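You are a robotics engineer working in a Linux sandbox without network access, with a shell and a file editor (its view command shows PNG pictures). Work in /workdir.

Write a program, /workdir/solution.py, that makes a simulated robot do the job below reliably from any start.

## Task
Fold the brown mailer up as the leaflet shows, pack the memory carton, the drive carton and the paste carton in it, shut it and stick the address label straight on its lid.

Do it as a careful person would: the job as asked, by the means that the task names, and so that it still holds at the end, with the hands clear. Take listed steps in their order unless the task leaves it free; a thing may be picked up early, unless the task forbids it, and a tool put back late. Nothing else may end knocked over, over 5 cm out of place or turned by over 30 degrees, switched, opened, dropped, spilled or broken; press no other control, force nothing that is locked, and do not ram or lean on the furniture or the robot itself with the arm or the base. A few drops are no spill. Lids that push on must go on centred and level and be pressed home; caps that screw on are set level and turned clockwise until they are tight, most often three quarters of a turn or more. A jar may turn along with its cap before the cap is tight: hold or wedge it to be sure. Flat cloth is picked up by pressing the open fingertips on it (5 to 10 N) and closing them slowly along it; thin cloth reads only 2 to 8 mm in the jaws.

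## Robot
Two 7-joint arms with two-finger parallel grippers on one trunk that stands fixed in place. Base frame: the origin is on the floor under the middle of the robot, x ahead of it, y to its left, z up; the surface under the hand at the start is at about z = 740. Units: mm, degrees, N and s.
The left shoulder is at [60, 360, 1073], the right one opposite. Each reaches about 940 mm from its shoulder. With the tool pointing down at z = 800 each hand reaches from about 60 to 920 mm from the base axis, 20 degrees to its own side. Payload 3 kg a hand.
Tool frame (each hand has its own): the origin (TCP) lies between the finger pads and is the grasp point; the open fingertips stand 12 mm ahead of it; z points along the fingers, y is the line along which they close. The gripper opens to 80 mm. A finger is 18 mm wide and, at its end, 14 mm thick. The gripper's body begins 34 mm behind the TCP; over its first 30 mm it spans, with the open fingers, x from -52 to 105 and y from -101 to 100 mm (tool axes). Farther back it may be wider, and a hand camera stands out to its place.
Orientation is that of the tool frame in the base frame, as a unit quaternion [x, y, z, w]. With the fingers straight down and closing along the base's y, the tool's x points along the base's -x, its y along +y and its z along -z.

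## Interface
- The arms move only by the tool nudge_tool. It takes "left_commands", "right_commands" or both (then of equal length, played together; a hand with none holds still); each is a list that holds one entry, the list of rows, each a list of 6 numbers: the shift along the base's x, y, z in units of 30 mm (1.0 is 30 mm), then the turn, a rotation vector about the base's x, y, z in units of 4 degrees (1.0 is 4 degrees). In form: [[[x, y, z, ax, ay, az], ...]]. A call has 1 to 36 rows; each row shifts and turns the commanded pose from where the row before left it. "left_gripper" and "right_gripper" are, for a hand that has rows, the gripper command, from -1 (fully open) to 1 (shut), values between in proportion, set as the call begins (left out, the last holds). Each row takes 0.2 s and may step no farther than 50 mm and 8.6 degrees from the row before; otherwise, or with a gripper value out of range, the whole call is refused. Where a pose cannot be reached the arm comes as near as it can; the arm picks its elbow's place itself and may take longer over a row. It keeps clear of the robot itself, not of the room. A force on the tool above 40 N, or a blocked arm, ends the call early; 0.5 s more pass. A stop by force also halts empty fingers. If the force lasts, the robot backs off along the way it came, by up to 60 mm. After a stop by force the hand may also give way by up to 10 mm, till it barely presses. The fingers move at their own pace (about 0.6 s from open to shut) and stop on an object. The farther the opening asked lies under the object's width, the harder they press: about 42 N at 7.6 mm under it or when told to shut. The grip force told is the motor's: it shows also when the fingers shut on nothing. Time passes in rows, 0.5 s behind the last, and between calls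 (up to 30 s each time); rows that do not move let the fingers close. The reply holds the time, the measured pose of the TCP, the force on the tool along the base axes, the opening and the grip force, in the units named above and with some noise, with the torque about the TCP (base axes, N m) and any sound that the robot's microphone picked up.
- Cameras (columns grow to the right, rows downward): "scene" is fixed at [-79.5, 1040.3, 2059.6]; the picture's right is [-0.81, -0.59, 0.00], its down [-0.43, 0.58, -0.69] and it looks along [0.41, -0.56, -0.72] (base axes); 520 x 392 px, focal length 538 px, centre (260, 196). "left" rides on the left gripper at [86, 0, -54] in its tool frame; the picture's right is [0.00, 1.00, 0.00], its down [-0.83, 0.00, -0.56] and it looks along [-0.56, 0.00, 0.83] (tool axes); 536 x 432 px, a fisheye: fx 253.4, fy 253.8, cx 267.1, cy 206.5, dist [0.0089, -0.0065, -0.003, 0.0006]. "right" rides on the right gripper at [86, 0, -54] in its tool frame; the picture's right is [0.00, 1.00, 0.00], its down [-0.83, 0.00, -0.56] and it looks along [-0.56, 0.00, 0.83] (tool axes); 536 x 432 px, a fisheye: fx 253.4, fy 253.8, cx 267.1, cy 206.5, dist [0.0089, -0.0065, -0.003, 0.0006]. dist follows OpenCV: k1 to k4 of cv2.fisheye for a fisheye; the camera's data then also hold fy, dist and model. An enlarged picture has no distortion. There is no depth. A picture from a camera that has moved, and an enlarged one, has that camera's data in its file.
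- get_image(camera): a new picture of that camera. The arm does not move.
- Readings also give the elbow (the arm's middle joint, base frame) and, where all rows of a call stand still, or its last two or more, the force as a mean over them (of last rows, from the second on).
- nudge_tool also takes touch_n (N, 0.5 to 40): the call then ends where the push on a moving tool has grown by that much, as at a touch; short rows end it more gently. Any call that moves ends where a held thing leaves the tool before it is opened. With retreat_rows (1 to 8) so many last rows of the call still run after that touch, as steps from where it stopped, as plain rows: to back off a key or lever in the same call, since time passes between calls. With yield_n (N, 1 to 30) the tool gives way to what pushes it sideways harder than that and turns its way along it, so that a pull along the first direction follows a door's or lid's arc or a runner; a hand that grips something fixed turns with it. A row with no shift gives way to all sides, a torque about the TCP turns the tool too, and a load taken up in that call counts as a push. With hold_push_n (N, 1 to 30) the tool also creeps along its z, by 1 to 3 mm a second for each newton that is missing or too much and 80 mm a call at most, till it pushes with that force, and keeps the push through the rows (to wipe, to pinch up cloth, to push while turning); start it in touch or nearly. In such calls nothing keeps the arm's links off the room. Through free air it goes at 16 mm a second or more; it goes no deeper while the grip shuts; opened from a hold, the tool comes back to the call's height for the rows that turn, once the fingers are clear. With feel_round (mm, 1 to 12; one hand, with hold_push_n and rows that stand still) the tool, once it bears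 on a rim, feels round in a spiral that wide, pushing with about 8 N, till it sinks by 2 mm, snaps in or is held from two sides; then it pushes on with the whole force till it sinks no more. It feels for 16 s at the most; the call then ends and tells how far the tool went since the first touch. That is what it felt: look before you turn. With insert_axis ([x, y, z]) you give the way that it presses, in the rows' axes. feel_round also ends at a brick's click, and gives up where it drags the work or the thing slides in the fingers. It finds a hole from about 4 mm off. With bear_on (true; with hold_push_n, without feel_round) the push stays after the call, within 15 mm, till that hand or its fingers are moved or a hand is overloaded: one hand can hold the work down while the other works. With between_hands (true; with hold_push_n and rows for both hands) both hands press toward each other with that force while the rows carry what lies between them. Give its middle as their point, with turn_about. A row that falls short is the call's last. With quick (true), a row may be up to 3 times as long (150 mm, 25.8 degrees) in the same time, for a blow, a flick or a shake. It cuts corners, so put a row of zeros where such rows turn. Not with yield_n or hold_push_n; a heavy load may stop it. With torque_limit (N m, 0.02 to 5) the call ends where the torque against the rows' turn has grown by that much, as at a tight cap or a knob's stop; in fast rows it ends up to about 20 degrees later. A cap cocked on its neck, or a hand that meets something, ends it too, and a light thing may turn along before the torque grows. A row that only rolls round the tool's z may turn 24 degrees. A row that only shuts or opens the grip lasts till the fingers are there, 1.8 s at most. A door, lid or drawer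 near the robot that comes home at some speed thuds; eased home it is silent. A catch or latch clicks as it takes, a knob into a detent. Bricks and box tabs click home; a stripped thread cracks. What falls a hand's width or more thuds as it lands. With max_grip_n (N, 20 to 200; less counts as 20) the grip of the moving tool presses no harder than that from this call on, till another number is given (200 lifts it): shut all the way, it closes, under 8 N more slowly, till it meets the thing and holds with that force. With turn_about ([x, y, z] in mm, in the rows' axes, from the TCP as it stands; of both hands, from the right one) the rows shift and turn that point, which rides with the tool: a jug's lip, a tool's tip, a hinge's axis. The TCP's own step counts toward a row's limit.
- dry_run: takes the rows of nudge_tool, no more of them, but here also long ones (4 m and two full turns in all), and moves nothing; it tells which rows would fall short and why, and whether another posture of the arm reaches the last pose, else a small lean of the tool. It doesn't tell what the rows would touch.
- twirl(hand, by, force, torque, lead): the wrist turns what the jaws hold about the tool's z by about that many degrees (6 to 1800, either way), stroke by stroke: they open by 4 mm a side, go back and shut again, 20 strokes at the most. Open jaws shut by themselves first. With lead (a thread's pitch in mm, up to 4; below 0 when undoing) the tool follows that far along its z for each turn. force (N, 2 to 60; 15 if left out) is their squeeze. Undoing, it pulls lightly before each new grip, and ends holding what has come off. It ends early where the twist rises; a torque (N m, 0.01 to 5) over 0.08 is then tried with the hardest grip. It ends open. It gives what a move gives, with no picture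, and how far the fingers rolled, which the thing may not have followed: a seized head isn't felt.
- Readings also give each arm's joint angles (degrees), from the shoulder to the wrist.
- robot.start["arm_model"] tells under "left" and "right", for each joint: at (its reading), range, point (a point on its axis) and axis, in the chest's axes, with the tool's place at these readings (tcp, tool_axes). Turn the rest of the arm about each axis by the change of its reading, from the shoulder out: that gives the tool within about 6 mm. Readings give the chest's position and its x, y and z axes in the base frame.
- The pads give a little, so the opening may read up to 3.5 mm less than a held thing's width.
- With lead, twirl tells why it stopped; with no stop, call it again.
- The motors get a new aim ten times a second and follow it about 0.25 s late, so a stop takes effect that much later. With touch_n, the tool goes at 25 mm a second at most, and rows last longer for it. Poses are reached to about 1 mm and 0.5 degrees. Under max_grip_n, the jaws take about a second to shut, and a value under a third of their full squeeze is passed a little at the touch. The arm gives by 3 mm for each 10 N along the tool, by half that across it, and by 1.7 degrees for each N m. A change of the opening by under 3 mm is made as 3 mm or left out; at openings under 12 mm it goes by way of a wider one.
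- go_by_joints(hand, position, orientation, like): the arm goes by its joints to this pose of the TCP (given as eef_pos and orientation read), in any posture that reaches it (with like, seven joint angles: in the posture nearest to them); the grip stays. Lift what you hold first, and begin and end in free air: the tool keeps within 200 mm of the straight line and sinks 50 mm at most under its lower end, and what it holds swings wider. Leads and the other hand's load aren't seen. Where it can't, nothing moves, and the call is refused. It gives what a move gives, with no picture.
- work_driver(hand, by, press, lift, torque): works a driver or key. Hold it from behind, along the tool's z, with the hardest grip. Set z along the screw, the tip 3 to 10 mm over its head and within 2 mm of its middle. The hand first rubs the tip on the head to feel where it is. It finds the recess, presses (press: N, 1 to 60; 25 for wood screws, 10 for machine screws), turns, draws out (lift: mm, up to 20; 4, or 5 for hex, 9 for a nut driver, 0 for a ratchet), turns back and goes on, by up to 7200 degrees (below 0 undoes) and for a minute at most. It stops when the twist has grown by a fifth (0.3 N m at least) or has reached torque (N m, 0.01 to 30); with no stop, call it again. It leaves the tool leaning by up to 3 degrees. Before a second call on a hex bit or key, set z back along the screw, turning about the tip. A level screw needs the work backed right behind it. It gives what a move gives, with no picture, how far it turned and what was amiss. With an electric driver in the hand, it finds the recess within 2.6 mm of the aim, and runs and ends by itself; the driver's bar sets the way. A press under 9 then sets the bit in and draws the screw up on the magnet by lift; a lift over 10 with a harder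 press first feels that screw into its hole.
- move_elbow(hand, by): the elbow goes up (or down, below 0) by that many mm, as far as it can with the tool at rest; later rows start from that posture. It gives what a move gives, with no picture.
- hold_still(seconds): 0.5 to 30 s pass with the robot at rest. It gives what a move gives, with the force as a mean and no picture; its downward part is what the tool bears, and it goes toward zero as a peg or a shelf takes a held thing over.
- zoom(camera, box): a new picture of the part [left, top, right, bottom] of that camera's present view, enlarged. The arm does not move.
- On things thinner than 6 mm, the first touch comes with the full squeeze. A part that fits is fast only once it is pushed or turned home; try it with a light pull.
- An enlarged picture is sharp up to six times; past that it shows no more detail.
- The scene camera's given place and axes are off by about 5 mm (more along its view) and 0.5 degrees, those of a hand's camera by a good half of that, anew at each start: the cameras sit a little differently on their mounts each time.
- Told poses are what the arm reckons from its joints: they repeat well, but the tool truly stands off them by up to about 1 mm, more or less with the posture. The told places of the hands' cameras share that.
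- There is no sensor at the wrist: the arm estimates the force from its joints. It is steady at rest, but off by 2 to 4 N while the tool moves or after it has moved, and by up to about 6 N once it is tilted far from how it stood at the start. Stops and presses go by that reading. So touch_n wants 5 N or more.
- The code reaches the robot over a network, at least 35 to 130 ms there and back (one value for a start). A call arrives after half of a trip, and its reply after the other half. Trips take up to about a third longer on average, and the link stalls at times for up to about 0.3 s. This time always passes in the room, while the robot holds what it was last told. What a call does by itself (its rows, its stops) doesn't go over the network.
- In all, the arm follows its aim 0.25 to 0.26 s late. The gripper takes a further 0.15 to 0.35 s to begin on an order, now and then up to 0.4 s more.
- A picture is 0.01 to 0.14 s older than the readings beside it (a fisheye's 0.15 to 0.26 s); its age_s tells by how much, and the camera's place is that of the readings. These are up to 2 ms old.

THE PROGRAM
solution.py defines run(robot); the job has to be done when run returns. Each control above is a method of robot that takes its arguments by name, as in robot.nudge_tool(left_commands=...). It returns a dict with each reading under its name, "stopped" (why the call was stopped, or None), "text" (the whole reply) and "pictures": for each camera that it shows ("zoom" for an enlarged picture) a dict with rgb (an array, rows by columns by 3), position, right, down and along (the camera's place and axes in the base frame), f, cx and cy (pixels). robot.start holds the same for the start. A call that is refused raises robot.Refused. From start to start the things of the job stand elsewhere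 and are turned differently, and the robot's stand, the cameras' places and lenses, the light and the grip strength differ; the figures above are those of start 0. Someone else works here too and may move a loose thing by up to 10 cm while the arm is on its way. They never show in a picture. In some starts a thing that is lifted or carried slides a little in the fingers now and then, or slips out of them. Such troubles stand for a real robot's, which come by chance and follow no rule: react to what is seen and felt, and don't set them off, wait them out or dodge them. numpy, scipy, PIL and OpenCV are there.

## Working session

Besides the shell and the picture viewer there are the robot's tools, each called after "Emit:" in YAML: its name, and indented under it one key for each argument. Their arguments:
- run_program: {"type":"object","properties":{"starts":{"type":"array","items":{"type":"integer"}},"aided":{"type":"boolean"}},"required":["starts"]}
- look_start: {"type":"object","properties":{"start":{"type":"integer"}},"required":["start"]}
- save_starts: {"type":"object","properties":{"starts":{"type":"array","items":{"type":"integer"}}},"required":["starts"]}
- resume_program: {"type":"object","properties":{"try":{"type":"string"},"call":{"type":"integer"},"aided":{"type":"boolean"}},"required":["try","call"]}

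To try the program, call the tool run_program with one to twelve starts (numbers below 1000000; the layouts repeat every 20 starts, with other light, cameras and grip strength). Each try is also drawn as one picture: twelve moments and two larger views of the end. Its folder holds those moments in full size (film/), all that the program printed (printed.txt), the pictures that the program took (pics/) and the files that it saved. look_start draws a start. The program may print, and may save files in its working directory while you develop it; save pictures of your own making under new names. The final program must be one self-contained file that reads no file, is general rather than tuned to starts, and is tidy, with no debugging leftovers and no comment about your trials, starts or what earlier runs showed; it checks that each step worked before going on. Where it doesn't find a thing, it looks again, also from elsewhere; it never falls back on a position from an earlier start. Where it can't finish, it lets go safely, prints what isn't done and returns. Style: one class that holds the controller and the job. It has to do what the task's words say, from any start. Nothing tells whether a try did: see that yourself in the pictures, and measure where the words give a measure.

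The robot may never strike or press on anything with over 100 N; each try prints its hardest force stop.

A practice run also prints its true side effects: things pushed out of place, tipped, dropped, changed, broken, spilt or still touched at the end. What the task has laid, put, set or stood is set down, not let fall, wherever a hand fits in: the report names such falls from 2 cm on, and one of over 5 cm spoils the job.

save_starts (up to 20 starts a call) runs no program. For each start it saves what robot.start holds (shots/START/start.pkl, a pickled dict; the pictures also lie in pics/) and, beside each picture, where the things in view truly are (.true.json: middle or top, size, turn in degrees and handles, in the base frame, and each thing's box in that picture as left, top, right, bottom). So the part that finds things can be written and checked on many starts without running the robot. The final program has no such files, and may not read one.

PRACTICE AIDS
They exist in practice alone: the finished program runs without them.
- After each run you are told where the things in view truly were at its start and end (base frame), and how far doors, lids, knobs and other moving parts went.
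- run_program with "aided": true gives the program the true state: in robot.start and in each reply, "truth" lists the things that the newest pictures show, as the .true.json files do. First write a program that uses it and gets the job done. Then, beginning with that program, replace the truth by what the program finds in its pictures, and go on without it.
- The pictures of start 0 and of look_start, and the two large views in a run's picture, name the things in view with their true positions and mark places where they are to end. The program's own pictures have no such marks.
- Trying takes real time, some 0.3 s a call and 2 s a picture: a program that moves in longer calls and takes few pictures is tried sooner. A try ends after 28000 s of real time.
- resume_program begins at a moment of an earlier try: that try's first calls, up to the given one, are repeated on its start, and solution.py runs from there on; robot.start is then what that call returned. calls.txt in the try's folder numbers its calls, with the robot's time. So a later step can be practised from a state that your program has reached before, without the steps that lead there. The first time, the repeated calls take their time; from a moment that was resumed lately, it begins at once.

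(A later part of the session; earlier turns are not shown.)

```bash
cd /workdir && ls runs/103_start498/pics | grep png | tr '\n' ' '; echo; awk '{printf "%s:%s:%s ", $1,$2,substr($4,1,3)}' runs/103_start498/calls.txt | tail -c 6500; echo; tail -n 75 runs/103_start463/calls.txt | awk '{printf "%s:%s:%s ", $1,$2,substr($4,1,3)}'
```

```text
000_left.png 000_right.png 000_scene.png 003_left.png 005_right.png 009_left.png 011_right.png 015_left.png 017_right.png 019_left.png 024_left.png 029_left.png 034_left.png 039_left.png 057_left.png 059_right.png 063_left.png 065_right.png 069_left.png 071_right.png 075_left.png 077_right.png 080_left.png 085_left.png 090_left.png 094_left.png 099_left.png 118_left.png 120_right.png 124_left.png 126_right.png 130_left.png 132_right.png 135_left.png 138_right.png 140_left.png 145_left.png 149_left.png 154_left.png 158_left.png 167_right.png 179_right.png 185_right.png 202_left.png 204_right.png 207_right.png 210_right.png 222_right.png 228_right.png 240_right.png 245_left.png 248_right.png 253_right.png 280_right.png 284_right.png 291_left.png 301_left.png 309_left.png 315_right.png 324_right.png 331_right.png 334_right.png 342_left.png 361_left.png 368_left.png 374_right.png 392_right.png 395_right.png 413_right.png 418_left.png 428_right.png 445_left.png 501_left.png 518_right.png 594_right.png 648_right.png 703_right.png 756_right.png 
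5:449.3:nud 296:453.9:go_ 297:455.8:nud 298:456.9:hol 299:457.0:get 300:458.8:nud 301:459.9:nud 302:461.3:nud 303:462.5:nud 304:463.3:nud 305:465.2:nud 306:468.6:nud 307:469.8:nud 308:470.7:nud 309:472.7:nud 310:475.1:nud 311:478.0:nud 312:481.6:hol 313:483.0:nud 314:483.9:nud 315:485.1:nud 316:486.2:hol 317:486.4:get 318:487.8:nud 319:488.6:nud 320:490.3:nud 321:492.1:nud 322:493.2:hol 323:493.3:get 324:495.1:nud 325:496.5:nud 326:497.5:nud 327:499.3:nud 328:500.4:hol 329:500.5:get 330:502.2:nud 331:503.2:nud 332:504.4:nud 333:505.7:nud 334:507.5:nud 335:510.9:nud 336:512.2:nud 337:513.1:nud 338:515.3:nud 339:517.7:nud 340:520.6:nud 341:524.2:hol 342:525.6:nud 343:526.5:nud 344:527.7:nud 345:528.9:hol 346:529.0:get 347:530.7:nud 348:531.8:hol 349:531.9:get 350:533.6:nud 351:534.6:nud 352:535.9:nud 353:537.1:nud 354:538.9:nud 355:542.4:nud 356:543.6:nud 357:544.5:nud 358:546.5:nud 359:548.9:nud 360:550.7:nud 361:553.4:hol 362:554.8:nud 363:555.9:nud 364:557.3:nud 365:558.4:hol 366:558.6:get 367:560.1:nud 368:560.9:nud 369:562.5:nud 370:563.7:hol 371:563.8:get 372:565.4:nud 373:566.8:nud 374:567.8:nud 375:569.6:nud 376:574.6:go_ 377:577.7:nud 378:578.7:nud 379:579.8:hol 380:580.0:get 381:581.4:nud 382:582.8:nud 383:587.7:nud 384:591.3:hol 385:594.4:nud 386:596.8:nud 387:599.2:nud 388:601.2:nud 389:604.1:nud 390:606.5:nud 391:608.0:nud 392:609.8:nud 393:610.8:go_ 394:613.5:nud 395:614.6:hol 396:614.7:get 397:616.6:nud 398:617.6:nud 399:618.9:nud 400:620.1:nud 401:621.9:nud 402:625.4:nud 403:626.6:nud 404:627.6:nud 405:629.6:nud 406:632.1:nud 407:634.3:nud 408:636.0:hol 409:637.4:nud 410:638.8:nud 411:640.9:nud 412:642.3:nud 413:643.7:nud 414:647.8:nud 415:651.9:hol 416:653.7:nud 417:655.8:nud 418:656.8:nud 419:659.6:nud 420:661.4:nud 421:663.0:nud 422:664.7:nud 423:666.2:nud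 424:667.9:nud 425:668.7:nud 426:671.1:nud 427:672.3:nud 428:674.0:nud 429:675.5:nud 430:677.3:nud 431:679.6:nud 432:680.8:nud 433:682.4:nud 434:684.0:nud 435:685.8:nud 436:688.1:nud 437:689.3:nud 438:690.9:nud 439:692.0:nud 440:693.9:nud 441:695.1:nud 442:696.9:nud 443:698.6:nud 444:700.3:nud 445:701.8:nud 446:703.3:nud 447:704.5:nud 448:706.1:nud 449:707.2:hol 450:707.4:get 451:709.6:nud 452:715.2:go_ 453:717.4:nud 454:718.8:nud 455:720.4:nud 456:721.3:nud 457:723.9:nud 458:725.3:nud 459:728.2:nud 460:729.8:nud 461:731.8:nud 462:734.4:nud 463:740.1:go_ 464:743.1:nud 465:744.2:hol 466:744.4:get 467:746.4:nud 468:747.4:nud 469:748.7:nud 470:749.9:nud 471:751.7:nud 472:755.2:nud 473:756.6:nud 474:757.6:nud 475:759.6:nud 476:762.1:nud 477:764.3:nud 478:765.9:hol 479:767.4:nud 480:768.8:nud 481:771.0:nud 482:772.6:nud 483:774.0:nud 484:778.1:nud 485:782.2:hol 486:784.0:nud 487:786.3:nud 488:787.3:nud 489:791.5:nud 490:793.3:nud 491:795.0:nud 492:796.6:nud 493:797.9:nud 494:799.0:nud 495:800.0:nud 496:801.1:nud 497:802.3:nud 498:803.6:nud 499:805.1:nud 500:806.2:nud 501:807.2:nud 502:808.4:nud 503:809.7:nud 504:811.2:nud 505:812.5:nud 506:813.5:nud 507:815.2:nud 508:816.6:nud 509:817.7:nud 510:818.7:nud 511:819.9:nud 512:821.1:nud 513:822.5:nud 514:823.8:nud 515:826.0:nud 516:827.3:nud 517:828.7:nud 518:829.9:nud 519:832.1:nud 520:835.1:nud 521:835.9:nud 522:837.1:nud 523:838.8:nud 524:840.3:nud 525:842.3:nud 526:844.6:nud 527:845.8:nud 528:847.4:nud 529:849.0:nud 530:850.4:nud 531:851.6:nud 532:853.3:nud 533:854.7:nud 534:855.5:nud 535:856.4:nud 536:862.5:go_ 537:864.4:nud 538:865.5:hol 539:865.6:get 540:867.7:nud 541:869.0:go_ 542:873.6:nud 543:875.4:nud 544:877.0:nud 545:878.6:nud 546:880.1:nud 547:881.6:nud 548:883.4:nud 549:884.7:nud 550:886.3:nud 551:887.8:nud 552:889.7:nud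 553:891.9:nud 554:893.1:nud 555:894.8:nud 556:896.3:nud 557:898.1:nud 558:900.4:nud 559:901.6:nud 560:903.2:nud 561:904.3:nud 562:906.1:nud 563:908.5:nud 564:909.8:nud 565:911.4:nud 566:913.0:nud 567:915.0:nud 568:917.2:nud 569:918.5:nud 570:920.1:nud 571:921.1:nud 572:922.9:nud 573:925.2:nud 574:926.4:nud 575:928.1:nud 576:929.1:nud 577:930.9:nud 578:933.2:nud 579:934.4:nud 580:936.0:nud 581:937.6:nud 582:939.0:nud 583:940.3:nud 584:941.9:nud 585:943.5:nud 586:944.9:nud 587:946.8:nud 588:950.1:go_ 589:952.0:nud 590:953.1:hol 591:953.2:get 592:955.3:nud 593:956.5:go_ 594:961.3:nud 595:963.1:nud 596:964.8:nud 597:966.5:nud 598:967.9:nud 599:969.0:nud 600:970.8:nud 601:972.0:nud 602:973.6:nud 603:975.2:nud 604:977.0:nud 605:979.2:nud 606:980.5:nud 607:982.1:nud 608:983.1:nud 609:985.0:nud 610:987.2:nud 611:988.5:nud 612:990.1:nud 613:991.6:nud 614:993.5:nud 615:995.7:nud 616:996.9:nud 617:998.6:nud 618:1000.1:nud 619:1001.9:nud 620:1004.2:nud 621:1005.4:nud 622:1007.0:nud 623:1008.1:nud 624:1010.1:nud 625:1011.5:nud 626:1013.1:nud 627:1014.4:nud 628:1016.0:nud 629:1017.0:nud 630:1018.9:nud 631:1021.1:nud 632:1022.3:nud 633:1024.0:nud 634:1025.0:nud 635:1026.4:nud 636:1027.7:nud 637:1029.3:nud 638:1031.1:nud 639:1032.6:nud 640:1034.4:nud 641:1037.8:go_ 642:1040.3:nud 643:1041.5:hol 644:1041.6:get 645:1044.4:nud 646:1045.7:go_ 647:1051.0:nud 648:1052.9:nud 649:1054.5:nud 650:1056.1:nud 651:1057.6:nud 652:1059.1:nud 653:1060.9:nud 654:1062.2:nud 655:1063.8:nud 656:1065.3:nud 657:1067.2:nud 658:1069.4:nud 659:1070.6:nud 660:1072.2:nud 661:1073.8:nud 662:1075.6:nud 663:1077.8:nud 664:1079.1:nud 665:1080.7:nud 666:1081.7:nud 667:1083.6:nud 668:1085.8:nud 669:1087.0:nud 670:1088.7:nud 671:1089.7:nud 672:1091.5:nud 673:1093.8:nud 674:1095.0:nud 675:1096.6:nud 676:1098.2:nud 677:1100.0:nud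 678:1102.2:nud 679:1103.5:nud 680:1105.1:nud 681:1106.6:nud 682:1108.7:nud 683:1110.9:nud 684:1112.1:nud 685:1113.8:nud 686:1114.8:nud 687:1116.2:nud 688:1117.5:nud 689:1119.1:nud 690:1120.7:nud 691:1122.2:nud 692:1124.8:nud 693:1128.9:go_ 694:1131.0:nud 695:1132.1:hol 696:1132.2:get 697:1135.0:nud 698:1136.3:go_ 699:1140.9:nud 700:1143.5:nud 701:1145.1:nud 702:1146.8:nud 703:1148.2:nud 704:1149.7:nud 705:1151.5:nud 706:1152.8:nud 707:1154.4:nud 708:1155.5:nud 709:1157.3:nud 710:1159.5:nud 711:1160.8:nud 712:1162.4:nud 713:1163.9:nud 714:1165.8:nud 715:1168.1:nud 716:1169.3:nud 717:1170.9:nud 718:1172.1:nud 719:1173.9:nud 720:1176.1:nud 721:1177.4:nud 722:1179.0:nud 723:1180.5:nud 724:1182.4:nud 725:1184.6:nud 726:1185.8:nud 727:1187.5:nud 728:1188.5:nud 729:1190.3:nud 730:1192.6:nud 731:1194.3:nud 732:1195.9:nud 733:1197.0:nud 734:1198.8:nud 735:1201.0:nud 736:1202.3:nud 737:1203.9:nud 738:1205.4:nud 739:1206.9:nud 740:1208.2:nud 741:1210.0:nud 742:1212.4:nud 743:1213.8:nud 744:1215.4:nud 745:1216.9:nud 746:1218.3:nud 747:1224.4:go_ 748:1226.4:nud 749:1229.7:go_ 
644:1021.6:nud 645:1023.6:nud 646:1027.3:go_ 647:1028.5:nud 648:1029.5:go_ 649:1030.9:nud 650:1032.4:nud 651:1033.5:hol 652:1033.5:get 653:1034.7:hol 654:1034.7:get 655:1036.7:nud 656:1040.8:go_ 657:1043.0:nud 658:1044.0:hol 659:1044.1:get 660:1045.3:nud 661:1046.7:nud 662:1047.8:hol 663:1047.9:get 664:1050.3:nud 665:1051.7:nud 666:1052.8:hol 667:1052.8:get 668:1055.4:nud 669:1056.9:nud 670:1058.0:hol 671:1058.1:get 672:1060.5:nud 673:1062.5:nud 674:1063.6:hol 675:1063.6:get 676:1066.2:nud 677:1067.6:nud 678:1068.8:nud 679:1070.2:nud 680:1072.1:nud 681:1075.5:go_ 682:1076.7:nud 683:1077.7:go_ 684:1079.0:nud 685:1080.4:nud 686:1081.5:hol 687:1081.6:get 688:1082.7:hol 689:1082.8:get 690:1084.6:nud 691:1089.1:go_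 692:1091.3:nud 693:1092.3:hol 694:1092.4:get 695:1093.6:nud 696:1095.0:nud 697:1096.1:hol 698:1096.1:get 699:1098.1:nud 700:1099.5:nud 701:1100.5:hol 702:1100.6:get 703:1102.6:nud 704:1104.1:nud 705:1105.2:hol 706:1105.3:get 707:1107.2:nud 708:1109.3:nud 709:1110.4:hol 710:1110.5:get 711:1112.8:nud 712:1114.1:nud 713:1115.5:nud 714:1117.0:nud 715:1119.0:nud 716:1122.4:go_ 717:1123.5:nud 718:1124.6:go_ 
```

```bash
cd /workdir && cat src/overlay.py | head -120; cat src/build.sh; cat /tmp/mkres409.py; cat /tmp/pl.py
```

```text
import pickle, sys, time, traceback
from PIL import Image
np.set_printoptions(precision=1, suppress=True, linewidth=200)
TRUE = {'front': 'front wall', 'back': 'back wall', 'lid': 'lid', 'tuck': 'tuck flap'}
for _n in HAND.values():
    TRUE.update({f'{_n} front ear': f'{_n} front ear', f'{_n} back ear': f'{_n} back ear', f'{_n} wing': f'{_n} lid wing',
                 f'{_n} outer': f'{_n} outer wall', f'{_n} top': f'{_n} wall top', f'{_n} inner': f'{_n} inner wall'})
KEEP = ('mounts', 'place', 'folds', 'holder', 'held_by', 'anchor', 'cartons', 'carried', 'label', 'near_edge', 'right_edge', 'back', 'work_place', 'aim', 'postures', 'packing')


class Done(BaseException):
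    pass


class Dev(MailerJob):
    override, first, last, state, keep_pictures = False, None, None, None, True

    def __init__(s, robot):
        robot.start.setdefault('arm_model', ARM)
        s.T, s.now, s.n, s.out, s.meta, s.notes = {}, [], 0, open('log.txt', 'w'), [], []
        super().__init__(robot)
        s.truth(robot.start)
        if s.state:
            s.n, state = s.state
            for k, v in state.items(): setattr(s, k, v)

    def log(s, *a):
        print(f"[{s.n}] t{s.reading['time']:.0f}", *a, file=s.out, flush=True)

    def note(s, *a):
        s.log('**', *a); s.notes.append(f'[{s.n}]' + ' '.join(map(str, a))[:90])

    def truth(s, r):
        t = r.get('truth')
        if t:
            t = t['things'] if isinstance(t, dict) else t
            s.now = [x['name'].replace('brown mailer ', '') for x in t]
            for n, x in zip(s.now, t):
                if n in s.T and (n == 'brown mailer' or 'carton' in n or 'label' in n) and hasattr(s, 'carried'):
                    d = vec(*x['centre']) - s.T[n]['centre']
                    if np.linalg.norm(d) > 15 and not (s.carried and s.carried in n) and not (s.held_by in ('front', 'wall')) and not ('carton' in n and (s.folds['left wing'] > 60 or s.packing and s.packing in n)):
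                        s.note('JUMP', n, d)
            s.T.update(zip(s.now, t))

    def true_place(s):
        m = s.T.get('brown mailer')
        return vec(*m['centre'][:2], wrap(m['yaw'] + 90)) if m and 'brown mailer' in s.now else None

    def angles(s):
        ab = lambda n: ''.join(w[0] for w in n.split()).upper()
        p = s.true_place()
        return ' '.join(f"{ab(n)}={s.T[n]['now']:.0f}" for n in sorted(s.now) if 'now' in s.T[n] and abs(s.T[n]['now']) > 1.6) + \
            ('' if p is None or s.place is None else f" |err {s.place - p} t{s.T['brown mailer']['tilt']}")

    def call(s, control, **a):
        s.n += 1
        where = '/'.join(f.name for f in traceback.extract_stack()[:-1] if f.name not in ('play', 'move', 'call', 'run', 'work', 'attempt', 'shift', '<module>', '<lambda>', '<listcomp>'))
        before = [(s.pose(h)[0], s.force(h)) for h in SIDE]
        r = super().call(control, **a); s.truth(r)
        hands = [h for h in SIDE if h + '_commands' in a or a.get('hand') == h]
        if hands:
            f = lambda v, n=0: ','.join(f'{x:.{n}f}' for x in v)
            loc = (lambda p: p) if s.place is None else s.local
            extra = ' / '.join(l for l in r['text'].split('\n') if 'heard' in l or 'short by' in l or 'leant' in l)[:200]
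            s.log('/'.join(where.split('/')[-3:]), *[f"{h[0]}({f(loc(s.pose(h)[0]), 1)}) F({f(s.force(h) @ turn(Z, 0 if s.place is None else s.place[2]))}) w{s.opening(h):.0f} j{f(s.reading[h + '_joint angles'])} e{f(s.reading[h + '_elbow'])}" for h in hands], s.angles(), extra)
            if 'seat_wall' in where:
                for h in hands:
                    if h + ' inner wall' in s.now and h + ' wall top' in s.now:
                        a, b, c = (s.T[f'{h} {k}']['now'] for k in ('outer wall', 'wall top', 'inner wall'))
                        tip = vec(98, HALF) + polar(a, 68.3) + polar(a + b, 6.8) + polar(a + b + c, 67.4)
                        s.log(f"SEAT {h[0]} w{s.opening(h):.1f} z{s.local(s.pose(h)[0])[2]:.1f} F{s.force(h)[2]:.0f} {a:.1f}/{b:.1f}/{c:.1f} tip {tip[0]:.1f},{tip[1]:.1f} BW{s.T['back wall']['now']:.0f}", '!' * r['text'].count('click'))
            if r['stopped'] and 'held thing' in r['stopped']: s.log('HELD', r['stopped'][8:40], before, [(s.pose(h)[0], s.force(h)) for h in SIDE])
            if r['stopped'] and 'as was asked' not in r['stopped'] and not ('held thing' in r['stopped'] and not s.carried): s.note('STOP', where.split('/')[-1], r['stopped'][11:75])
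            elif 'short by' in extra: s.note('SHORT', '/'.join(where.split('/')[-2:]), extra[:60])
        return r

    def develop(s, hand, picture):
        if s.keep_pictures:
            Image.fromarray(np.asarray(picture['rgb']).astype(np.uint8)).save(f'v{s.n:03d}.png')
            s.meta.append(dict(n=s.n, hand=hand, picture={k: v for k, v in picture.items() if k != 'rgb'}, by=[f.name for f in traceback.extract_stack()[-7:-2]],
                               reading={k: v for k, v in s.reading.items() if k.startswith(('left', 'right'))}, place=s.place, folds=dict(s.folds),
                               mounts=dict(s.mounts), truth=dict(s.T), now=list(s.now)))
        return super().develop(hand, picture)

    def overlap(s, views, place):
        s.iou = super().overlap(views, place); s.ious.append(round(float(s.iou), 2))
        return s.iou

    def look(s, *hands, folds=()):
        s.ious, before, nominal = [], s.place, dict(s.folds)
        try: moved = super().look(*hands, folds=folds)
        except RuntimeError:
            s.note('UNSEEN', s.ious)
            if not s.override: raise
            moved = 0
        p = s.true_place()
        s.log('LOOK', hands, s.ious, f'moved {moved:.1f}', '' if p is None else f'err {s.place - p}', *[f"{n} {s.folds[n]:.0f}/{s.T.get(TRUE[n], {}).get('now', -99):.0f}" for n in folds])
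        if p is not None and s.distance(s.place, p) > 6.5:
            s.note('PLACE', s.place - p)
            if s.override:
                s.place = p; moved = s.distance(before, p)
                if s.holder: s.hold(s.holder, s.held_by)
        for n in folds:
            if TRUE[n] in s.now and abs(s.T[TRUE[n]]['now'] - s.folds[n]) > 12:
                s.note('FOLD', n, f"{s.folds[n]:.0f}/{s.T[TRUE[n]]['now']:.0f}")
                if s.override: s.folds[n] = s.T[TRUE[n]]['now']
            elif TRUE[n] not in s.now and s.override and 'outer' not in n: s.folds[n] = nominal[n]
        return moved

    def find_carton(s, views, name, guess, span):
        p, score = super().find_carton(views, name, guess, span); t = s.T.get(name + ' carton')
        s.log('CARTON', name, p, f'{score:.2f}', t and (p - vec(*t['centre'][:2], t['yaw']), t['tilt']))
        return p, score

    def find_label(s, views, guess, span):
        p, score = super().find_label(views, guess, span); t = s.T.get('address label')
        s.log('LABEL', p, f'{score:.2f}', t and p - vec(*t['centre'][:2], t['yaw'] + 90))
        return p, score
#!/bin/bash
# build.sh            -> final program in /workdir/final.py
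# build.sh dev 'code' -> solution.py with the logging overlay
cd /workdir/src; cat a_head.py b_see.py c_plan.py d_job.py > ../final.py
if [ "$1" = dev ]; then (cat ../final.py overlay.py; echo "$2") > ../solution.py; fi
python -m pyflakes ../final.py 2>/dev/null; wc -l ../final.py
import pickle, sys, numpy as np
m = pickle.load(open('/tmp/m409.pkl','rb'))
base = open(sys.argv[1]).read() + open('/workdir/src/overlay.py').read()
base += f"""
_init = Dev.__init__
def init(s, robot):
    _init(s, robot)
    s.n = 497
    s.mounts = {{LEFT: np.array({m['left'].tolist()}), RIGHT: np.array({m['right'].tolist()})}}
    s.place = s.true_place()
    s.folds.update({{k: 90. for k in PANELS}}); s.folds.update({{'floor': 0, 'lid': 2, 'tuck': 0, 'left wing': 88, 'right wing': 88, 'back': 89, 'front': 88}})
    s.postures = {{LEFT: HIGH_ELBOW, RIGHT: FROM_SIDE}}
    s.log('START', s.angles())
Dev.__init__ = init
Dev.first, Dev.last = 'shut the lid', 'stick'
_attempt = MailerJob.attempt
MailerJob.attempt = lambda s, what, step, *a, **k: _attempt(s, what, step, *a, **{{**k, 'tries': 1}})
"""
open('/workdir/solution.py','w').write(base)
exec(open('/tmp/off.py').read())
np.set_printoptions(precision=0, suppress=True, linewidth=200)
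def survey(run):
    j=job(run)
    N=sorted(f.split('/')[-1][:-4] for f in glob.glob(j.dir+'/pics/*.png') if '/000' not in f)[:6]
    views=[view(j,n) for n in N]
    place,score=j.find_mailer(views[:2],(500,50,0),(260,330,175))
    j.place,agree=j.calibrate(views,place)
    j.label,score=j.find_label(views[0::2],(620,j.place[1]+300,0),(280,300,60))
    for name in CARTONS:
        j.cartons[name],sc=j.find_carton(views[1::2],name,(540,j.place[1]-230,0),330)
    j.map_table(views)
    return j
def state(j): return {k:getattr(j,k) for k in ('place','label','cartons','near_edge','right_edge','back')}
def one(run):
    j=survey(run); pickle.dump(state(j),open(f'/tmp/sv_{run}.pkl','wb'))
    r,parks=j.plan()
    return f"{run} {j.place} -> {r[-1]} near {j.near_edge:.0f} right {j.right_edge:.0f} {parks}"
if __name__=='__main__':
    from multiprocessing import Pool
    for l in Pool(6).map(one,sorted(d.split('/')[-1] for a in sys.argv[1:] for d in glob.glob('/workdir/runs/'+a+'*'))): print(l)
```

```bash
cd /workdir && cat /tmp/off.py; cat src/b_see.py
```

```text
import sys,json,glob,pickle; sys.path.insert(0,'/workdir')
import numpy as np, importlib
from PIL import Image
import final as F
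from final import *
class R:
    start={**{h+'_eef_pos':[0,0,3000] for h in SIDE},**{h+'_orientation':[0,1,0,0] for h in SIDE},**{h+'_grip_width':80 for h in SIDE},**{h+'_elbow':[0,0,3000] for h in SIDE}}
def job(run):
    j=MailerJob(R); j.dir=glob.glob('/workdir/runs/'+run+'*')[0]; j.last={}; return j
def view(j,name,opening=80):
    f=j.dir+'/pics/'+name; c=json.load(open(f+'.json')); c=c.get('camera',c); hand=name.split('_')[1]
    A=np.column_stack([c['right'],c['down'],c['along']]); M=np.array([[0,1,0],[-0.83,0,-0.56],[-0.56,0,0.83]]).T; M/=np.linalg.norm(M,axis=0)
    Rr=A@M.T; p=np.array(c['position'])-Rr@vec(86,0,-54)
    j.reading.update({hand+'_eef_pos':p,hand+'_orientation':Rotation.from_matrix(Rr).as_quat(),hand+'_grip_width':opening})
    o=LEFT if hand==RIGHT else RIGHT; j.reading.update({o+'_eef_pos':[0,3000,3000],o+'_elbow':[0,3000,3100]})
    c['rgb']=np.array(Image.open(f+'.png').convert('RGB')); v=j.develop(hand,c); v['rgb']=c['rgb']; return v
def calib(j,place):
    N=sorted(f.split('/')[-1][:-4] for f in glob.glob(j.dir+'/pics/*.png') if '/000' not in f)[:6]
    return j.calibrate([view(j,n) for n in N],vec(*place))
def boxed(j):
    j.folds.update({k:90. for k in PANELS}); j.folds.update({'floor':0,'lid':2,'tuck':0,'left wing':88,'right wing':88,'back':89})

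    # ---- Pictures ----

    def develop(self, hand, picture):
        """A picture with its colour maps, its camera's data and the parts that the robot hides."""
        rgb = np.asarray(picture['rgb'], np.float32)
        white = np.median(rgb[-22:-4, 200:336].reshape(-1, 3), axis=0)
        view = {key: picture[key] for key in ('f', 'fy', 'cx', 'cy', 'dist')}
        view.update(hand=hand, at=vec(*picture['position']),
                    axes=np.column_stack([picture[key] for key in ('right', 'down', 'along')]))
        logs = np.log(cv2.GaussianBlur(rgb * (white.mean() / white), (0, 0), 0.7) + 10)
        patch = logs[20:290:3, 110:430:3].reshape(-1, 3)
        greys = patch[np.ptp(patch, axis=1) < 0.16]
        if len(greys) > 500:
            logs -= np.median(greys - greys.mean(1, keepdims=True), axis=0)
        red, green, blue = logs.transpose(2, 0, 1)
        view['logs'] = logs
        view['pale'] = 1 - ramp(red - blue, 0.06, 0.42)
        view['card'] = (1 - view['pale']) * ramp(green - blue - 0.5 * (red - green), -0.02, 0.06) * ramp(red - green, -0.06, 0.02)
        view['memory'] = ramp(green - np.maximum(red, blue), 0.08, 0.24)
        view['drive'] = ramp(np.minimum(blue - green, (blue - red) / 2), 0.04, 0.18)
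        view['paste'] = ramp(red - green - 1.5 * np.maximum(green - blue, 0), 0.05, 0.22)
        for name in CARTONS:
            view[name] = np.maximum(view[name], ndimage.binary_erosion(ndimage.binary_fill_holes(view[name] > 0.5)))
        view['light'] = ramp(np.exp(logs.mean(2) - np.median(patch)), 0.45, 1.55)
        hidden = np.ones(red.shape, np.uint8)
        cv2.circle(hidden, (int(view['cx']), int(view['cy'])), 262, 0, -1)
        hidden[[0, 1, -2, -1]] = hidden[:, [0, 1, -2, -1]] = 1
        view['round'] = 1 - hidden.astype(np.float32)
        for owner in HAND.values():
            balls = self.balls(self.pose(owner), self.opening(owner))
            if owner == hand:
                balls = balls[balls[:, 3] < 45][:-1]
            else:
                arm = np.linspace(balls[-2, :3], self.reading[owner + '_elbow'], 8)
                balls = np.vstack([balls, np.column_stack([arm, np.full(8, 85)])])
            spots = self.project(view, balls[:, :3])
            sizes = np.arcsin(np.minimum(balls[:, 3] / np.linalg.norm(balls[:, :3] - view['at'], axis=1), 1))
            for spot, size in zip(spots, sizes):
                cv2.circle(hidden, (int(spot[0]), int(spot[1])), int(1.05 * view['f'] * size + 2), 1, -1)
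        view['seen'] = 1 - hidden.astype(np.float32)
        return view

    @staticmethod
    def balls(pose, opening):
        """Balls (x, y, z, radius) that cover a hand: fingers, body, wrist and, last, the camera."""
        parts = [(0, s * (opening / 2 + 7 + 12 * t), 5 - 38 * t, 13 + 5 * t) for s in (1, -1) for t in np.linspace(0, 1, 4)]
        parts += [(0, y, -67, 44) for y in np.linspace(-68, 68, 5)]
        parts += [(0, 0, -118, 70), (0, 0, -165, 62), (0, 0, -215, 62), (88, 0, -54, 25)]
        parts = np.array(parts, float)
        return np.column_stack([parts[:, :3] @ pose[1].T + pose[0], parts[:, 3]])

    def project(self, view, points):
        """Pixels of base-frame points in a fisheye view, allowing for how the camera sits on its mount."""
        mount = self.mounts[view['hand']]
        local = ((points - view['at']) @ view['axes'] - mount[:3]) @ turn(mount[3:], 1)
        radius = np.hypot(local[..., 0], local[..., 1]) + 1e-9
        angle = np.arctan2(radius, local[..., 2])
        bent = angle * np.polyval([*view['dist'][::-1], 1], np.minimum(angle, 1.4) ** 2) / radius
        return np.stack([view['cx'] - 0.5 + view['f'] * bent * local[..., 0],
                         view['cy'] - 0.5 + view['fy'] * bent * local[..., 1]], axis=-1)

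    @staticmethod
    def sample(image, pixels, order=1):
        return ndimage.map_coordinates(image, [pixels[..., 1], pixels[..., 0]], order=order)

    @staticmethod
    def outline(corners, step=4.0):
        """Points along a closed polygon."""
        corners = np.array(corners, float)
        return np.vstack([np.linspace(a, b, int(np.linalg.norm(b - a) / step) + 1, endpoint=False)
                          for a, b in zip(corners, np.roll(corners, -1, axis=0))])

    @staticmethod
    def spread(faces, step):
        """Points inside convex faces."""
        points = np.vstack([face.mean(0) + share * (face - face.mean(0)) for face in faces for share in (0.3, 0.6, 0.88)])
        return points[np.unique(np.round(points / step), axis=0, return_index=True)[1]]

    @staticmethod
    def placed(points, place):
        """Points of a thing that stands on the table at (x, y, heading)."""
        return points @ turn(Z, place[2]).T + vec(place[0], place[1], TABLE)

    def mailer_faces(self, folds, eye=None):
        """Outline of each panel in the mailer's frame: the face that shows from the eye, else the middle."""
        moves, faces = {}, {}
        for name, (parent, crease, axis, _) in PANELS.items():
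            rotation, shift = moves.get(parent, (np.eye(3), np.zeros(3)))
            if parent:
                bend, pivot = turn(axis, folds.get(name, 0)), vec(*crease, HALF)
                rotation, shift = rotation @ bend, shift + rotation @ (pivot - bend @ pivot)
            moves[name] = rotation, shift
            faces[name] = self.rims[name] @ rotation.T + shift
            if eye is not None:
                faces[name] += HALF * np.sign((eye - faces[name][0]) @ rotation[:, 2]) * rotation[:, 2]
        return faces

    def carton_faces(self, size):
        """The coloured faces of a carton; a white stripe runs along its top."""
        a, b, height = size[0] / 2, size[1] / 2, size[2]
        foot = oblong(-a, a, -b, b)
        faces = [[(*p, height) for p in oblong(-a, a, -0.2 * b, b)]]
        faces += [[(*p, 0), (*q, 0), (*q, height), (*p, height)] for p, q in zip(foot, foot[1:] + foot[:1])]
        return [self.outline(face, 3) for face in faces]

    def locate(self, views, colour, shape, inside, outside, guess, span, step, tries=4):
        """Looks for a thing within the span (x, y, heading) of the guess.

        The inside points should show the colour and the outside ones should not. Gives its place
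        and a score, which is above 0.5 for a good match.
        """
        maps = [(cv2.GaussianBlur(view[colour], (0, 0), 1.5) * 2 - 1) * view['seen'] for view in views]
        points = np.vstack([inside, outside])
        weights = np.r_[np.full(len(inside), 0.5 / len(inside)), np.full(len(outside), -0.5 / len(outside))]

        def ranked(centre, span, step):
            xs, ys, headings = (c + np.arange(-int(s / d), int(s / d) + 1) * d for c, s, d in zip(centre, span, step))
            shifts = np.stack(np.meshgrid(xs, ys, [TABLE], indexing='ij'), axis=-1).reshape(-1, 1, 3)
            scores = np.array([sum(self.sample(image, self.project(view, points @ turn(Z, heading).T + shifts), 0) @ weights
                                   for view, image in zip(views, maps)) for heading in headings])
            return [(scores[k].max(), vec(*shifts[scores[k].argmax(), 0, :2], wrap(headings[k])))
                    for k in np.argsort(-scores.max(1))]

        step, found = vec(*step), []
        for _, start in ranked(guess, span, step)[:tries]:
            start = ranked(start, step * 1.01, step / 3)[0][1]
            place, agree, _ = self.fit(views, colour, shape, start, (10, 10, 8))
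            seen = sum(self.sample(view['seen'], self.project(view, self.placed(points, place)), 0) @ abs(weights) for view in views)
            found.append(((ranked(place, (0, 0, 0), step)[0][0] / max(seen, 0.4) + agree) / 2, place))
        score, place = max(found, key=lambda entry: entry[0])
        return place, score

    def edges(self, view, colour, faces, reach):
        """Where the picture has the edges that belong to the silhouette of the faces.

        Gives the indices of the outline points that found one, their normals and the edges' offsets
        along them, and how many points were looking.
        """
        rings = [self.project(view, face) for face in faces]
        filled = np.zeros(view['seen'].shape, np.uint8)
        for ring in rings:
            cv2.fillPoly(filled, [np.round(ring * 8).astype(np.int32)], 1, shift=3)
        pixels = np.vstack(rings)
        tangents = np.vstack([np.roll(ring, -1, axis=0) - np.roll(ring, 1, axis=0) for ring in rings])
        normals = tangents[:, ::-1] * (1, -1) / (np.linalg.norm(tangents, axis=1, keepdims=True) + 1e-9)
        ahead, behind = (sum(self.sample(filled, pixels + s * k * normals, 0).astype(int) for k in (2, 4)) for s in (1, -1))
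        normals *= np.sign(behind - ahead)[:, None]
        steps = np.arange(-reach - 3, reach + 3.1, 0.5)
        lines = pixels[:, None] + steps[:, None] * normals[:, None]
        index = np.flatnonzero((abs(behind - ahead) == 2) & (self.sample(view['seen'], lines, 0).min(1) > 0))
        slope = -ndimage.gaussian_filter1d(self.sample(view[colour], lines[index]), 2, axis=1, order=1, mode='nearest')
        peak = (slope * np.exp(-0.5 * (steps / reach) ** 2))[:, 5:-5].argmax(1) + 5
        before, top, after = (slope[np.arange(len(index)), peak + k] for k in (-1, 0, 1))
        found = (top > (0.02 if colour == 'light' else 0.04)) & (top > 0.97 * np.maximum(before, after))
        offsets = steps[peak] + np.clip(0.25 * (after - before) / np.maximum(2 * top - before - after, 1e-6), -0.5, 0.5)
        keep = index[found]
        return keep, normals[keep], (pixels[keep] * normals[keep]).sum(1) + offsets[found], len(index)

    def fit(self, views, colour, shape, guess, slack, reaches=(10, 5, 3, 2)):
        """Fits the values of shape(values, view), a list of faces, to the edges of a colour map.

        The slack tells how far each value may be off. Gives the values, the share of the outline that
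        agrees with them, and how uncertain each value remains.
        """
        guess, slack = np.array(guess, float), np.array(slack, float)
        values = guess.copy()
        for reach in reaches:
            matches = [self.edges(view, colour, shape(values, view), reach) for view in views]

            def misses(trial):
                return np.concatenate([(self.project(view, np.vstack(shape(trial, view))[keep]) * normals).sum(1) - aims
                                       for view, (keep, normals, aims, _) in zip(views, matches)])

            miss = misses(values)
            slopes = np.column_stack([(misses(values + nudge) - miss) / 0.05 for nudge in 0.05 * np.eye(len(values))])
            change = np.zeros(len(values))
            for scale in np.geomspace(reach, reach / 4, 5):
                weights = 0.3 / (1 + ((miss + slopes @ change) / scale) ** 2) ** 2
                normal = slopes.T * weights @ slopes + np.diag(slack ** -2)
                change = -np.linalg.solve(normal, slopes.T * weights @ miss + (values - guess) / slack ** 2)
            values = values + change
        agree = np.count_nonzero(abs(misses(values)) < 1.6) / max(sum(match[3] for match in matches), 25)
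        return values, agree, np.sqrt(np.diag(np.linalg.inv(normal)))

    def mailer_shape(self, values, view, folds):
        eye = (view['at'] - vec(values[0], values[1], TABLE)) @ turn(Z, values[2])
        return [self.placed(face, values) for face in self.mailer_faces(folds, eye).values()]

    def calibrate(self, views, place):
        """Finds how both cameras sit on their mounts from views of the flat blank, and the blank's place."""
        def shape(values, view):
            self.mounts = {LEFT: values[3:9], RIGHT: values[9:]}
            return self.mailer_shape(values, view, {})

        values, agree, _ = self.fit(views, 'card', shape, [*place, *np.zeros(12)],
                                    [30, 30, 10] + [3, 3, 3, 0.35, 0.35, 0.35] * 2, (10, 6, 4, 3, 2, 2))
        return values[:3], agree

    def find_mailer(self, views, guess, span):
        faces = self.mailer_faces(self.folds).values()
        low, high = np.vstack(list(faces)).min(0) - 25, np.vstack(list(faces)).max(0) + 25
        outside = self.outline([(*p, 0) for p in oblong(low[0], high[0], low[1], high[1])], 60)
        return self.locate(views, 'card', lambda values, view: self.mailer_shape(values, view, self.folds),
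                           self.spread(faces, 28), outside, guess, span, (24, 24, 10), 2)

    def silhouette(self, view, place, folds):
        filled = np.zeros(view['seen'].shape, np.uint8)
        for face in self.mailer_shape(place, view, folds):
            cv2.fillPoly(filled, [np.round(self.project(view, face) * 8).astype(np.int32)], 1, shift=3)
        return filled

    def overlap(self, views, place):
        """How well the mailer at a place covers the card that the views show near it, from 0 to 1."""
        shared = either = 0
        for view in views:
            filled = self.silhouette(view, place, self.folds)
            near = cv2.dilate(filled, np.ones((31, 31), np.uint8)) * view['seen']
            card = np.maximum(view['card'], filled * np.max([view[name] for name in CARTONS], axis=0)) > 0.4
            shared += (near * (card & (filled > 0))).sum()
            either += (near * (card | (filled > 0))).sum()
        return shared / max(either, 2000)

    def scan(self, views, names):
        """The angles of the named folds, in coarse steps, at which the mailer's silhouette covers the card best."""
        gains = [(np.minimum(view['card'], 0.8) - 0.4) * view['seen'] for view in views]

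        def score(angles):
            folds = {**self.folds, **dict(zip(names, angles))}
            return sum((self.silhouette(view, self.place, folds) * gain).sum() for view, gain in zip(views, gains)) \
                - 0.5 * sum(abs(folds[name] - self.folds[name]) for name in names)

        expected = tuple(self.folds[name] for name in names)
        return dict(zip(names, max([expected, *itertools.product(range(0, 121, 12), repeat=len(names))], key=score)))

    def refine(self, views, slack, folds=()):
        """Fits the mailer's place and the named folds; the raised lid and its flaps may be a little off meanwhile."""
        names = [*folds, *(name for name in LOOSE if name not in folds and self.folds['back'] > 25)]
        values = self.fit(views, 'card', lambda values, view: self.mailer_shape(values, view, {**self.folds, **dict(zip(names, values[3:]))}),
                          [*self.place, *(self.folds[name] for name in names)],
                          [slack, slack, slack / 2] + [8 if name in folds else LOOSE[name] for name in names])[0]
        self.place = values[:3]
        self.folds.update(zip(folds, values[3:]))

    def look(self, *hands, folds=()):
        """Updates the mailer's place and the named folds from new pictures. Gives how far it was from its last place."""
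        views, before = [self.picture(hand) for hand in hands], self.place
        self.refine(views, 6)
        if self.overlap(views, self.place) < 0.8:
            self.place = max(self.place, self.find_mailer(views, before, (125, 125, 40))[0], key=lambda place: self.overlap(views, place))
        if folds:
            self.folds.update(self.scan(views, folds))
            self.refine(views, 4, folds)
        if self.overlap(views, self.place) < 0.65:
            self.place = before
            raise RuntimeError('the mailer is not seen')
        if self.holder:
            self.hold(self.holder, self.held_by)
        return self.distance(before, self.place)

    @staticmethod
    def distance(place, other):
        return np.hypot(*(place - other)[:2]) + 1.5 * abs(wrap(place[2] - other[2]))

    def find_carton(self, views, name, guess, span):
        length, width, height = CARTONS[name][0]
        faces = self.carton_faces(CARTONS[name][0])
        outside = self.outline([(*p, height / 2) for p in oblong(-length / 2 - 14, length / 2 + 14, -width / 2 - 14, width / 2 + 14)], 14)
        return self.locate(views, name, lambda values, view: [self.placed(face, values) for face in faces],
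                           self.spread(faces, 11), outside, guess, (span, span, 170), (12, 12, 20))

    def find_label(self, views, guess, span):
        """The label lies on the black feeder; its heading runs from its free end toward the feeder."""
        face = self.outline([(*p, LABEL_HEIGHT) for p in oblong(-42.5, 42.5, -30, 30)], 3)
        dark = [(u, v, LABEL_HEIGHT) for u in range(-2, 95, 12) for v in range(-48, 49, 12) if abs(v) > 38 or u > 50]
        return self.locate(views, 'light', lambda values, view: [self.placed(face, values)],
                           self.spread([face], 11), dark, guess, span, (14, 14, 14), 6)

    def map_table(self, views):
        """Finds the table's edges and where it is bare. Plain patches beside the blank are bare; near views count most."""
        ring = self.placed(self.outline([(*p, 0) for p in oblong(-100, 270, -200, 200)], 10), self.place)
        votes = np.zeros(GRID.shape[:2])
        for view in views:
            logs = cv2.GaussianBlur(view['logs'], (0, 0), 1.2)
            slope = np.hypot(*(cv2.Sobel(logs, cv2.CV_32F, 1 - k, k) / 8 for k in (0, 1))).max(2)
            smooth = (slope < 0.015) & (view['seen'] > 0) & (view['card'] < 0.3)
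            patches, _ = ndimage.label(ndimage.binary_opening(smooth, iterations=2))
            hits = np.bincount(self.sample(patches, self.project(view, ring), 0), minlength=patches.max() + 1)
            hits[0] = 0
            bare, plain = (ndimage.binary_dilation(mask, iterations=3) for mask in ((hits >= 4)[patches], patches > 0))
            pixels = self.project(view, GRID)
            votes += self.sample(view['seen'] * (2 * bare + plain - 2), pixels, 0) / np.linalg.norm(GRID - view['at'], axis=2) ** 3
        things = np.vstack([self.carton_rim(name, place) for name, place in self.cartons.items()]
                           + [self.placed(self.rims['floor'], self.place)])
        self.near_edge, self.right_edge = (self.table_edge(views, things.min(0), axis) for axis in (0, 1))
        self.map_back(votes)

    def map_back(self, votes):
        """Finds the first obstacle behind the mailer at each y, other than the feeder and the cartons."""
        bare = ndimage.binary_opening(votes > 0, iterations=2) | (GRID[..., 0] < self.place[0])
        bare |= self.gaps(self.zone(BLANK), GRID.reshape(-1, 3), self.place).reshape(bare.shape) < 3
        for centre, radius in [(self.placed(45 * X, self.label), 115), *((place, 45) for place in self.cartons.values())]:
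            bare |= np.linalg.norm(GRID[..., :2] - centre[:2], axis=2) < radius
        blocked = ndimage.binary_opening(~bare, np.ones((12, 1)))
        ends = ndimage.grey_closing(np.where(blocked, GRID[..., 0], GRID[-1, 0, 0]).min(0) - CELL, 30)
        self.back = np.column_stack([ends, GRID[0, :, 1:]])[GRID[0, :, 1] > self.right_edge + 35][::2]

    def table_edge(self, views, corner, axis):
        """The first straight edge that crosses an axis, going down that axis from a point on the table."""
        down, across = np.eye(3)[axis], np.eye(3)[1 - axis]
        lines = vec(*corner[:2], TABLE) - np.arange(-5, 200, 2.5)[:, None, None] * down + np.linspace(0, 550, 60)[:, None] * across
        marks = counts = shown = 0
        for view in views:
            inner, outer = (self.project(view, lines + k * down) for k in (5, -5))
            seen = self.sample(view['seen'], inner, 0) * self.sample(view['seen'], outer, 0)
            things = np.max([view[name] for name in CARTONS], axis=0)
            bare = seen * (self.sample(np.maximum(view['card'], things), inner, 0) < 0.3) * (self.sample(things, outer, 0) < 0.3)
            contrast = np.max([abs(self.sample(logs, inner) - self.sample(logs, outer)) for logs in view['logs'].transpose(2, 0, 1)], axis=0)
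            marks, counts, shown = marks + (bare * ramp(contrast, 0.02, 0.08)).sum(1), counts + bare.sum(1), shown + seen.sum(1)
        return lines[np.argmax(marks / np.maximum(counts, 0.4 * shown + 10) > 0.6), 0, axis] - 5

    def carton_rim(self, name, place, room=0):
        length, width, _ = CARTONS[name][0]
        return self.placed(self.outline([(*p, 0) for p in oblong(-length / 2, length / 2, -width / 2 - room, width / 2 + room)], 12), place)

    def feeder_rim(self):
        half = [(-43, 30), (-19, 30), (-19, 60), (100, 60)]
        return self.placed(self.outline([(*p, 0) for p in half + mirrored(half, 1, -1)[::-1]], 12), self.label)
```

```bash
cd /workdir && sed -n 120,220p src/overlay.py | cut -c1-260; python - <<'E'
from PIL import Image, ImageDraw
d='/workdir/runs/103_start498/pics/'
N=['003_left','019_left','024_left','029_left','034_left','039_left','445_left','501_left','518_right','594_right','648_right','756_right']
o=Image.new('RGB',(4*400,3*322))
for i,n in enumerate(N):
    im=Image.open(d+n+'.png').convert('RGB').resize((400,322)); ImageDraw.Draw(im).text((4,4),n,fill='yellow'); o.paste(im,(i%4*400,i//4*322))
o.save('/tmp/o.png')
E
```

```text
        return p, score

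    def plan(s):
        r = super().plan(); s.log('PLAN', s.place, '->', r[0][-1], r[1], s.near_edge, s.right_edge)
        return r

    def label_slip(s):
        try: slip = super().label_slip()
        except RuntimeError:
            s.note('NOLABEL')
            if not s.override: raise
            slip = np.zeros(3); s.carried = 'label'
        s.log('SLIP', slip, s.T.get('address label'))
        return slip

    def attempt(s, what, step, *a, **k):
        if s.first:
            if not what.startswith(s.first): return
            s.first = None
        pickle.dump((s.n, {k: getattr(s, k) for k in KEEP if hasattr(s, k)}), open(f'state{s.n:03d}.pkl', 'wb'))
        s.log('=====', what)
        if s.last and what.startswith(s.last): raise Done
        def logged(*a):
            try: return step(*a)
            except RuntimeError as e: s.note('FAIL', what, e); raise
        return super().attempt(what, logged, *a, **k)


def run(robot):
    job = Dev(robot)
    out, sys.stdout = sys.stdout, job.out
    try: job.work()
    except Done: pass
    except Exception: job.note('CRASH'); traceback.print_exc(file=job.out)
    finally:
        sys.stdout = out; job.log('END', job.angles()); pickle.dump(job.meta, open('meta.pkl', 'wb'))
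        print(job.n, 'calls,', len(job.notes), 'notes')

ARM = {'left': {'at': [12.95, 3.97, 7.38, 114.14, -0.55, 61.99, 20.58], 'range': [[-164.0, 164.0], [-99.0, 99.0], [-164.0, 164.0], [6.0, 174.0], [-164.0, 164.0], [-33.0, 179.0], [-209.0, 119.0]], 'point': [[60.0, 360.0, 0.0], [60.0, 360.0, 0.0], [81.3, 355.1, 


def peek(s):
    keep = s.place, dict(s.folds)
    s.folds.update(lid=36, tuck=120); s.look(RIGHT, folds=['lid', 'tuck'])
    s.place, s.folds = keep
Dev.peek = peek
```

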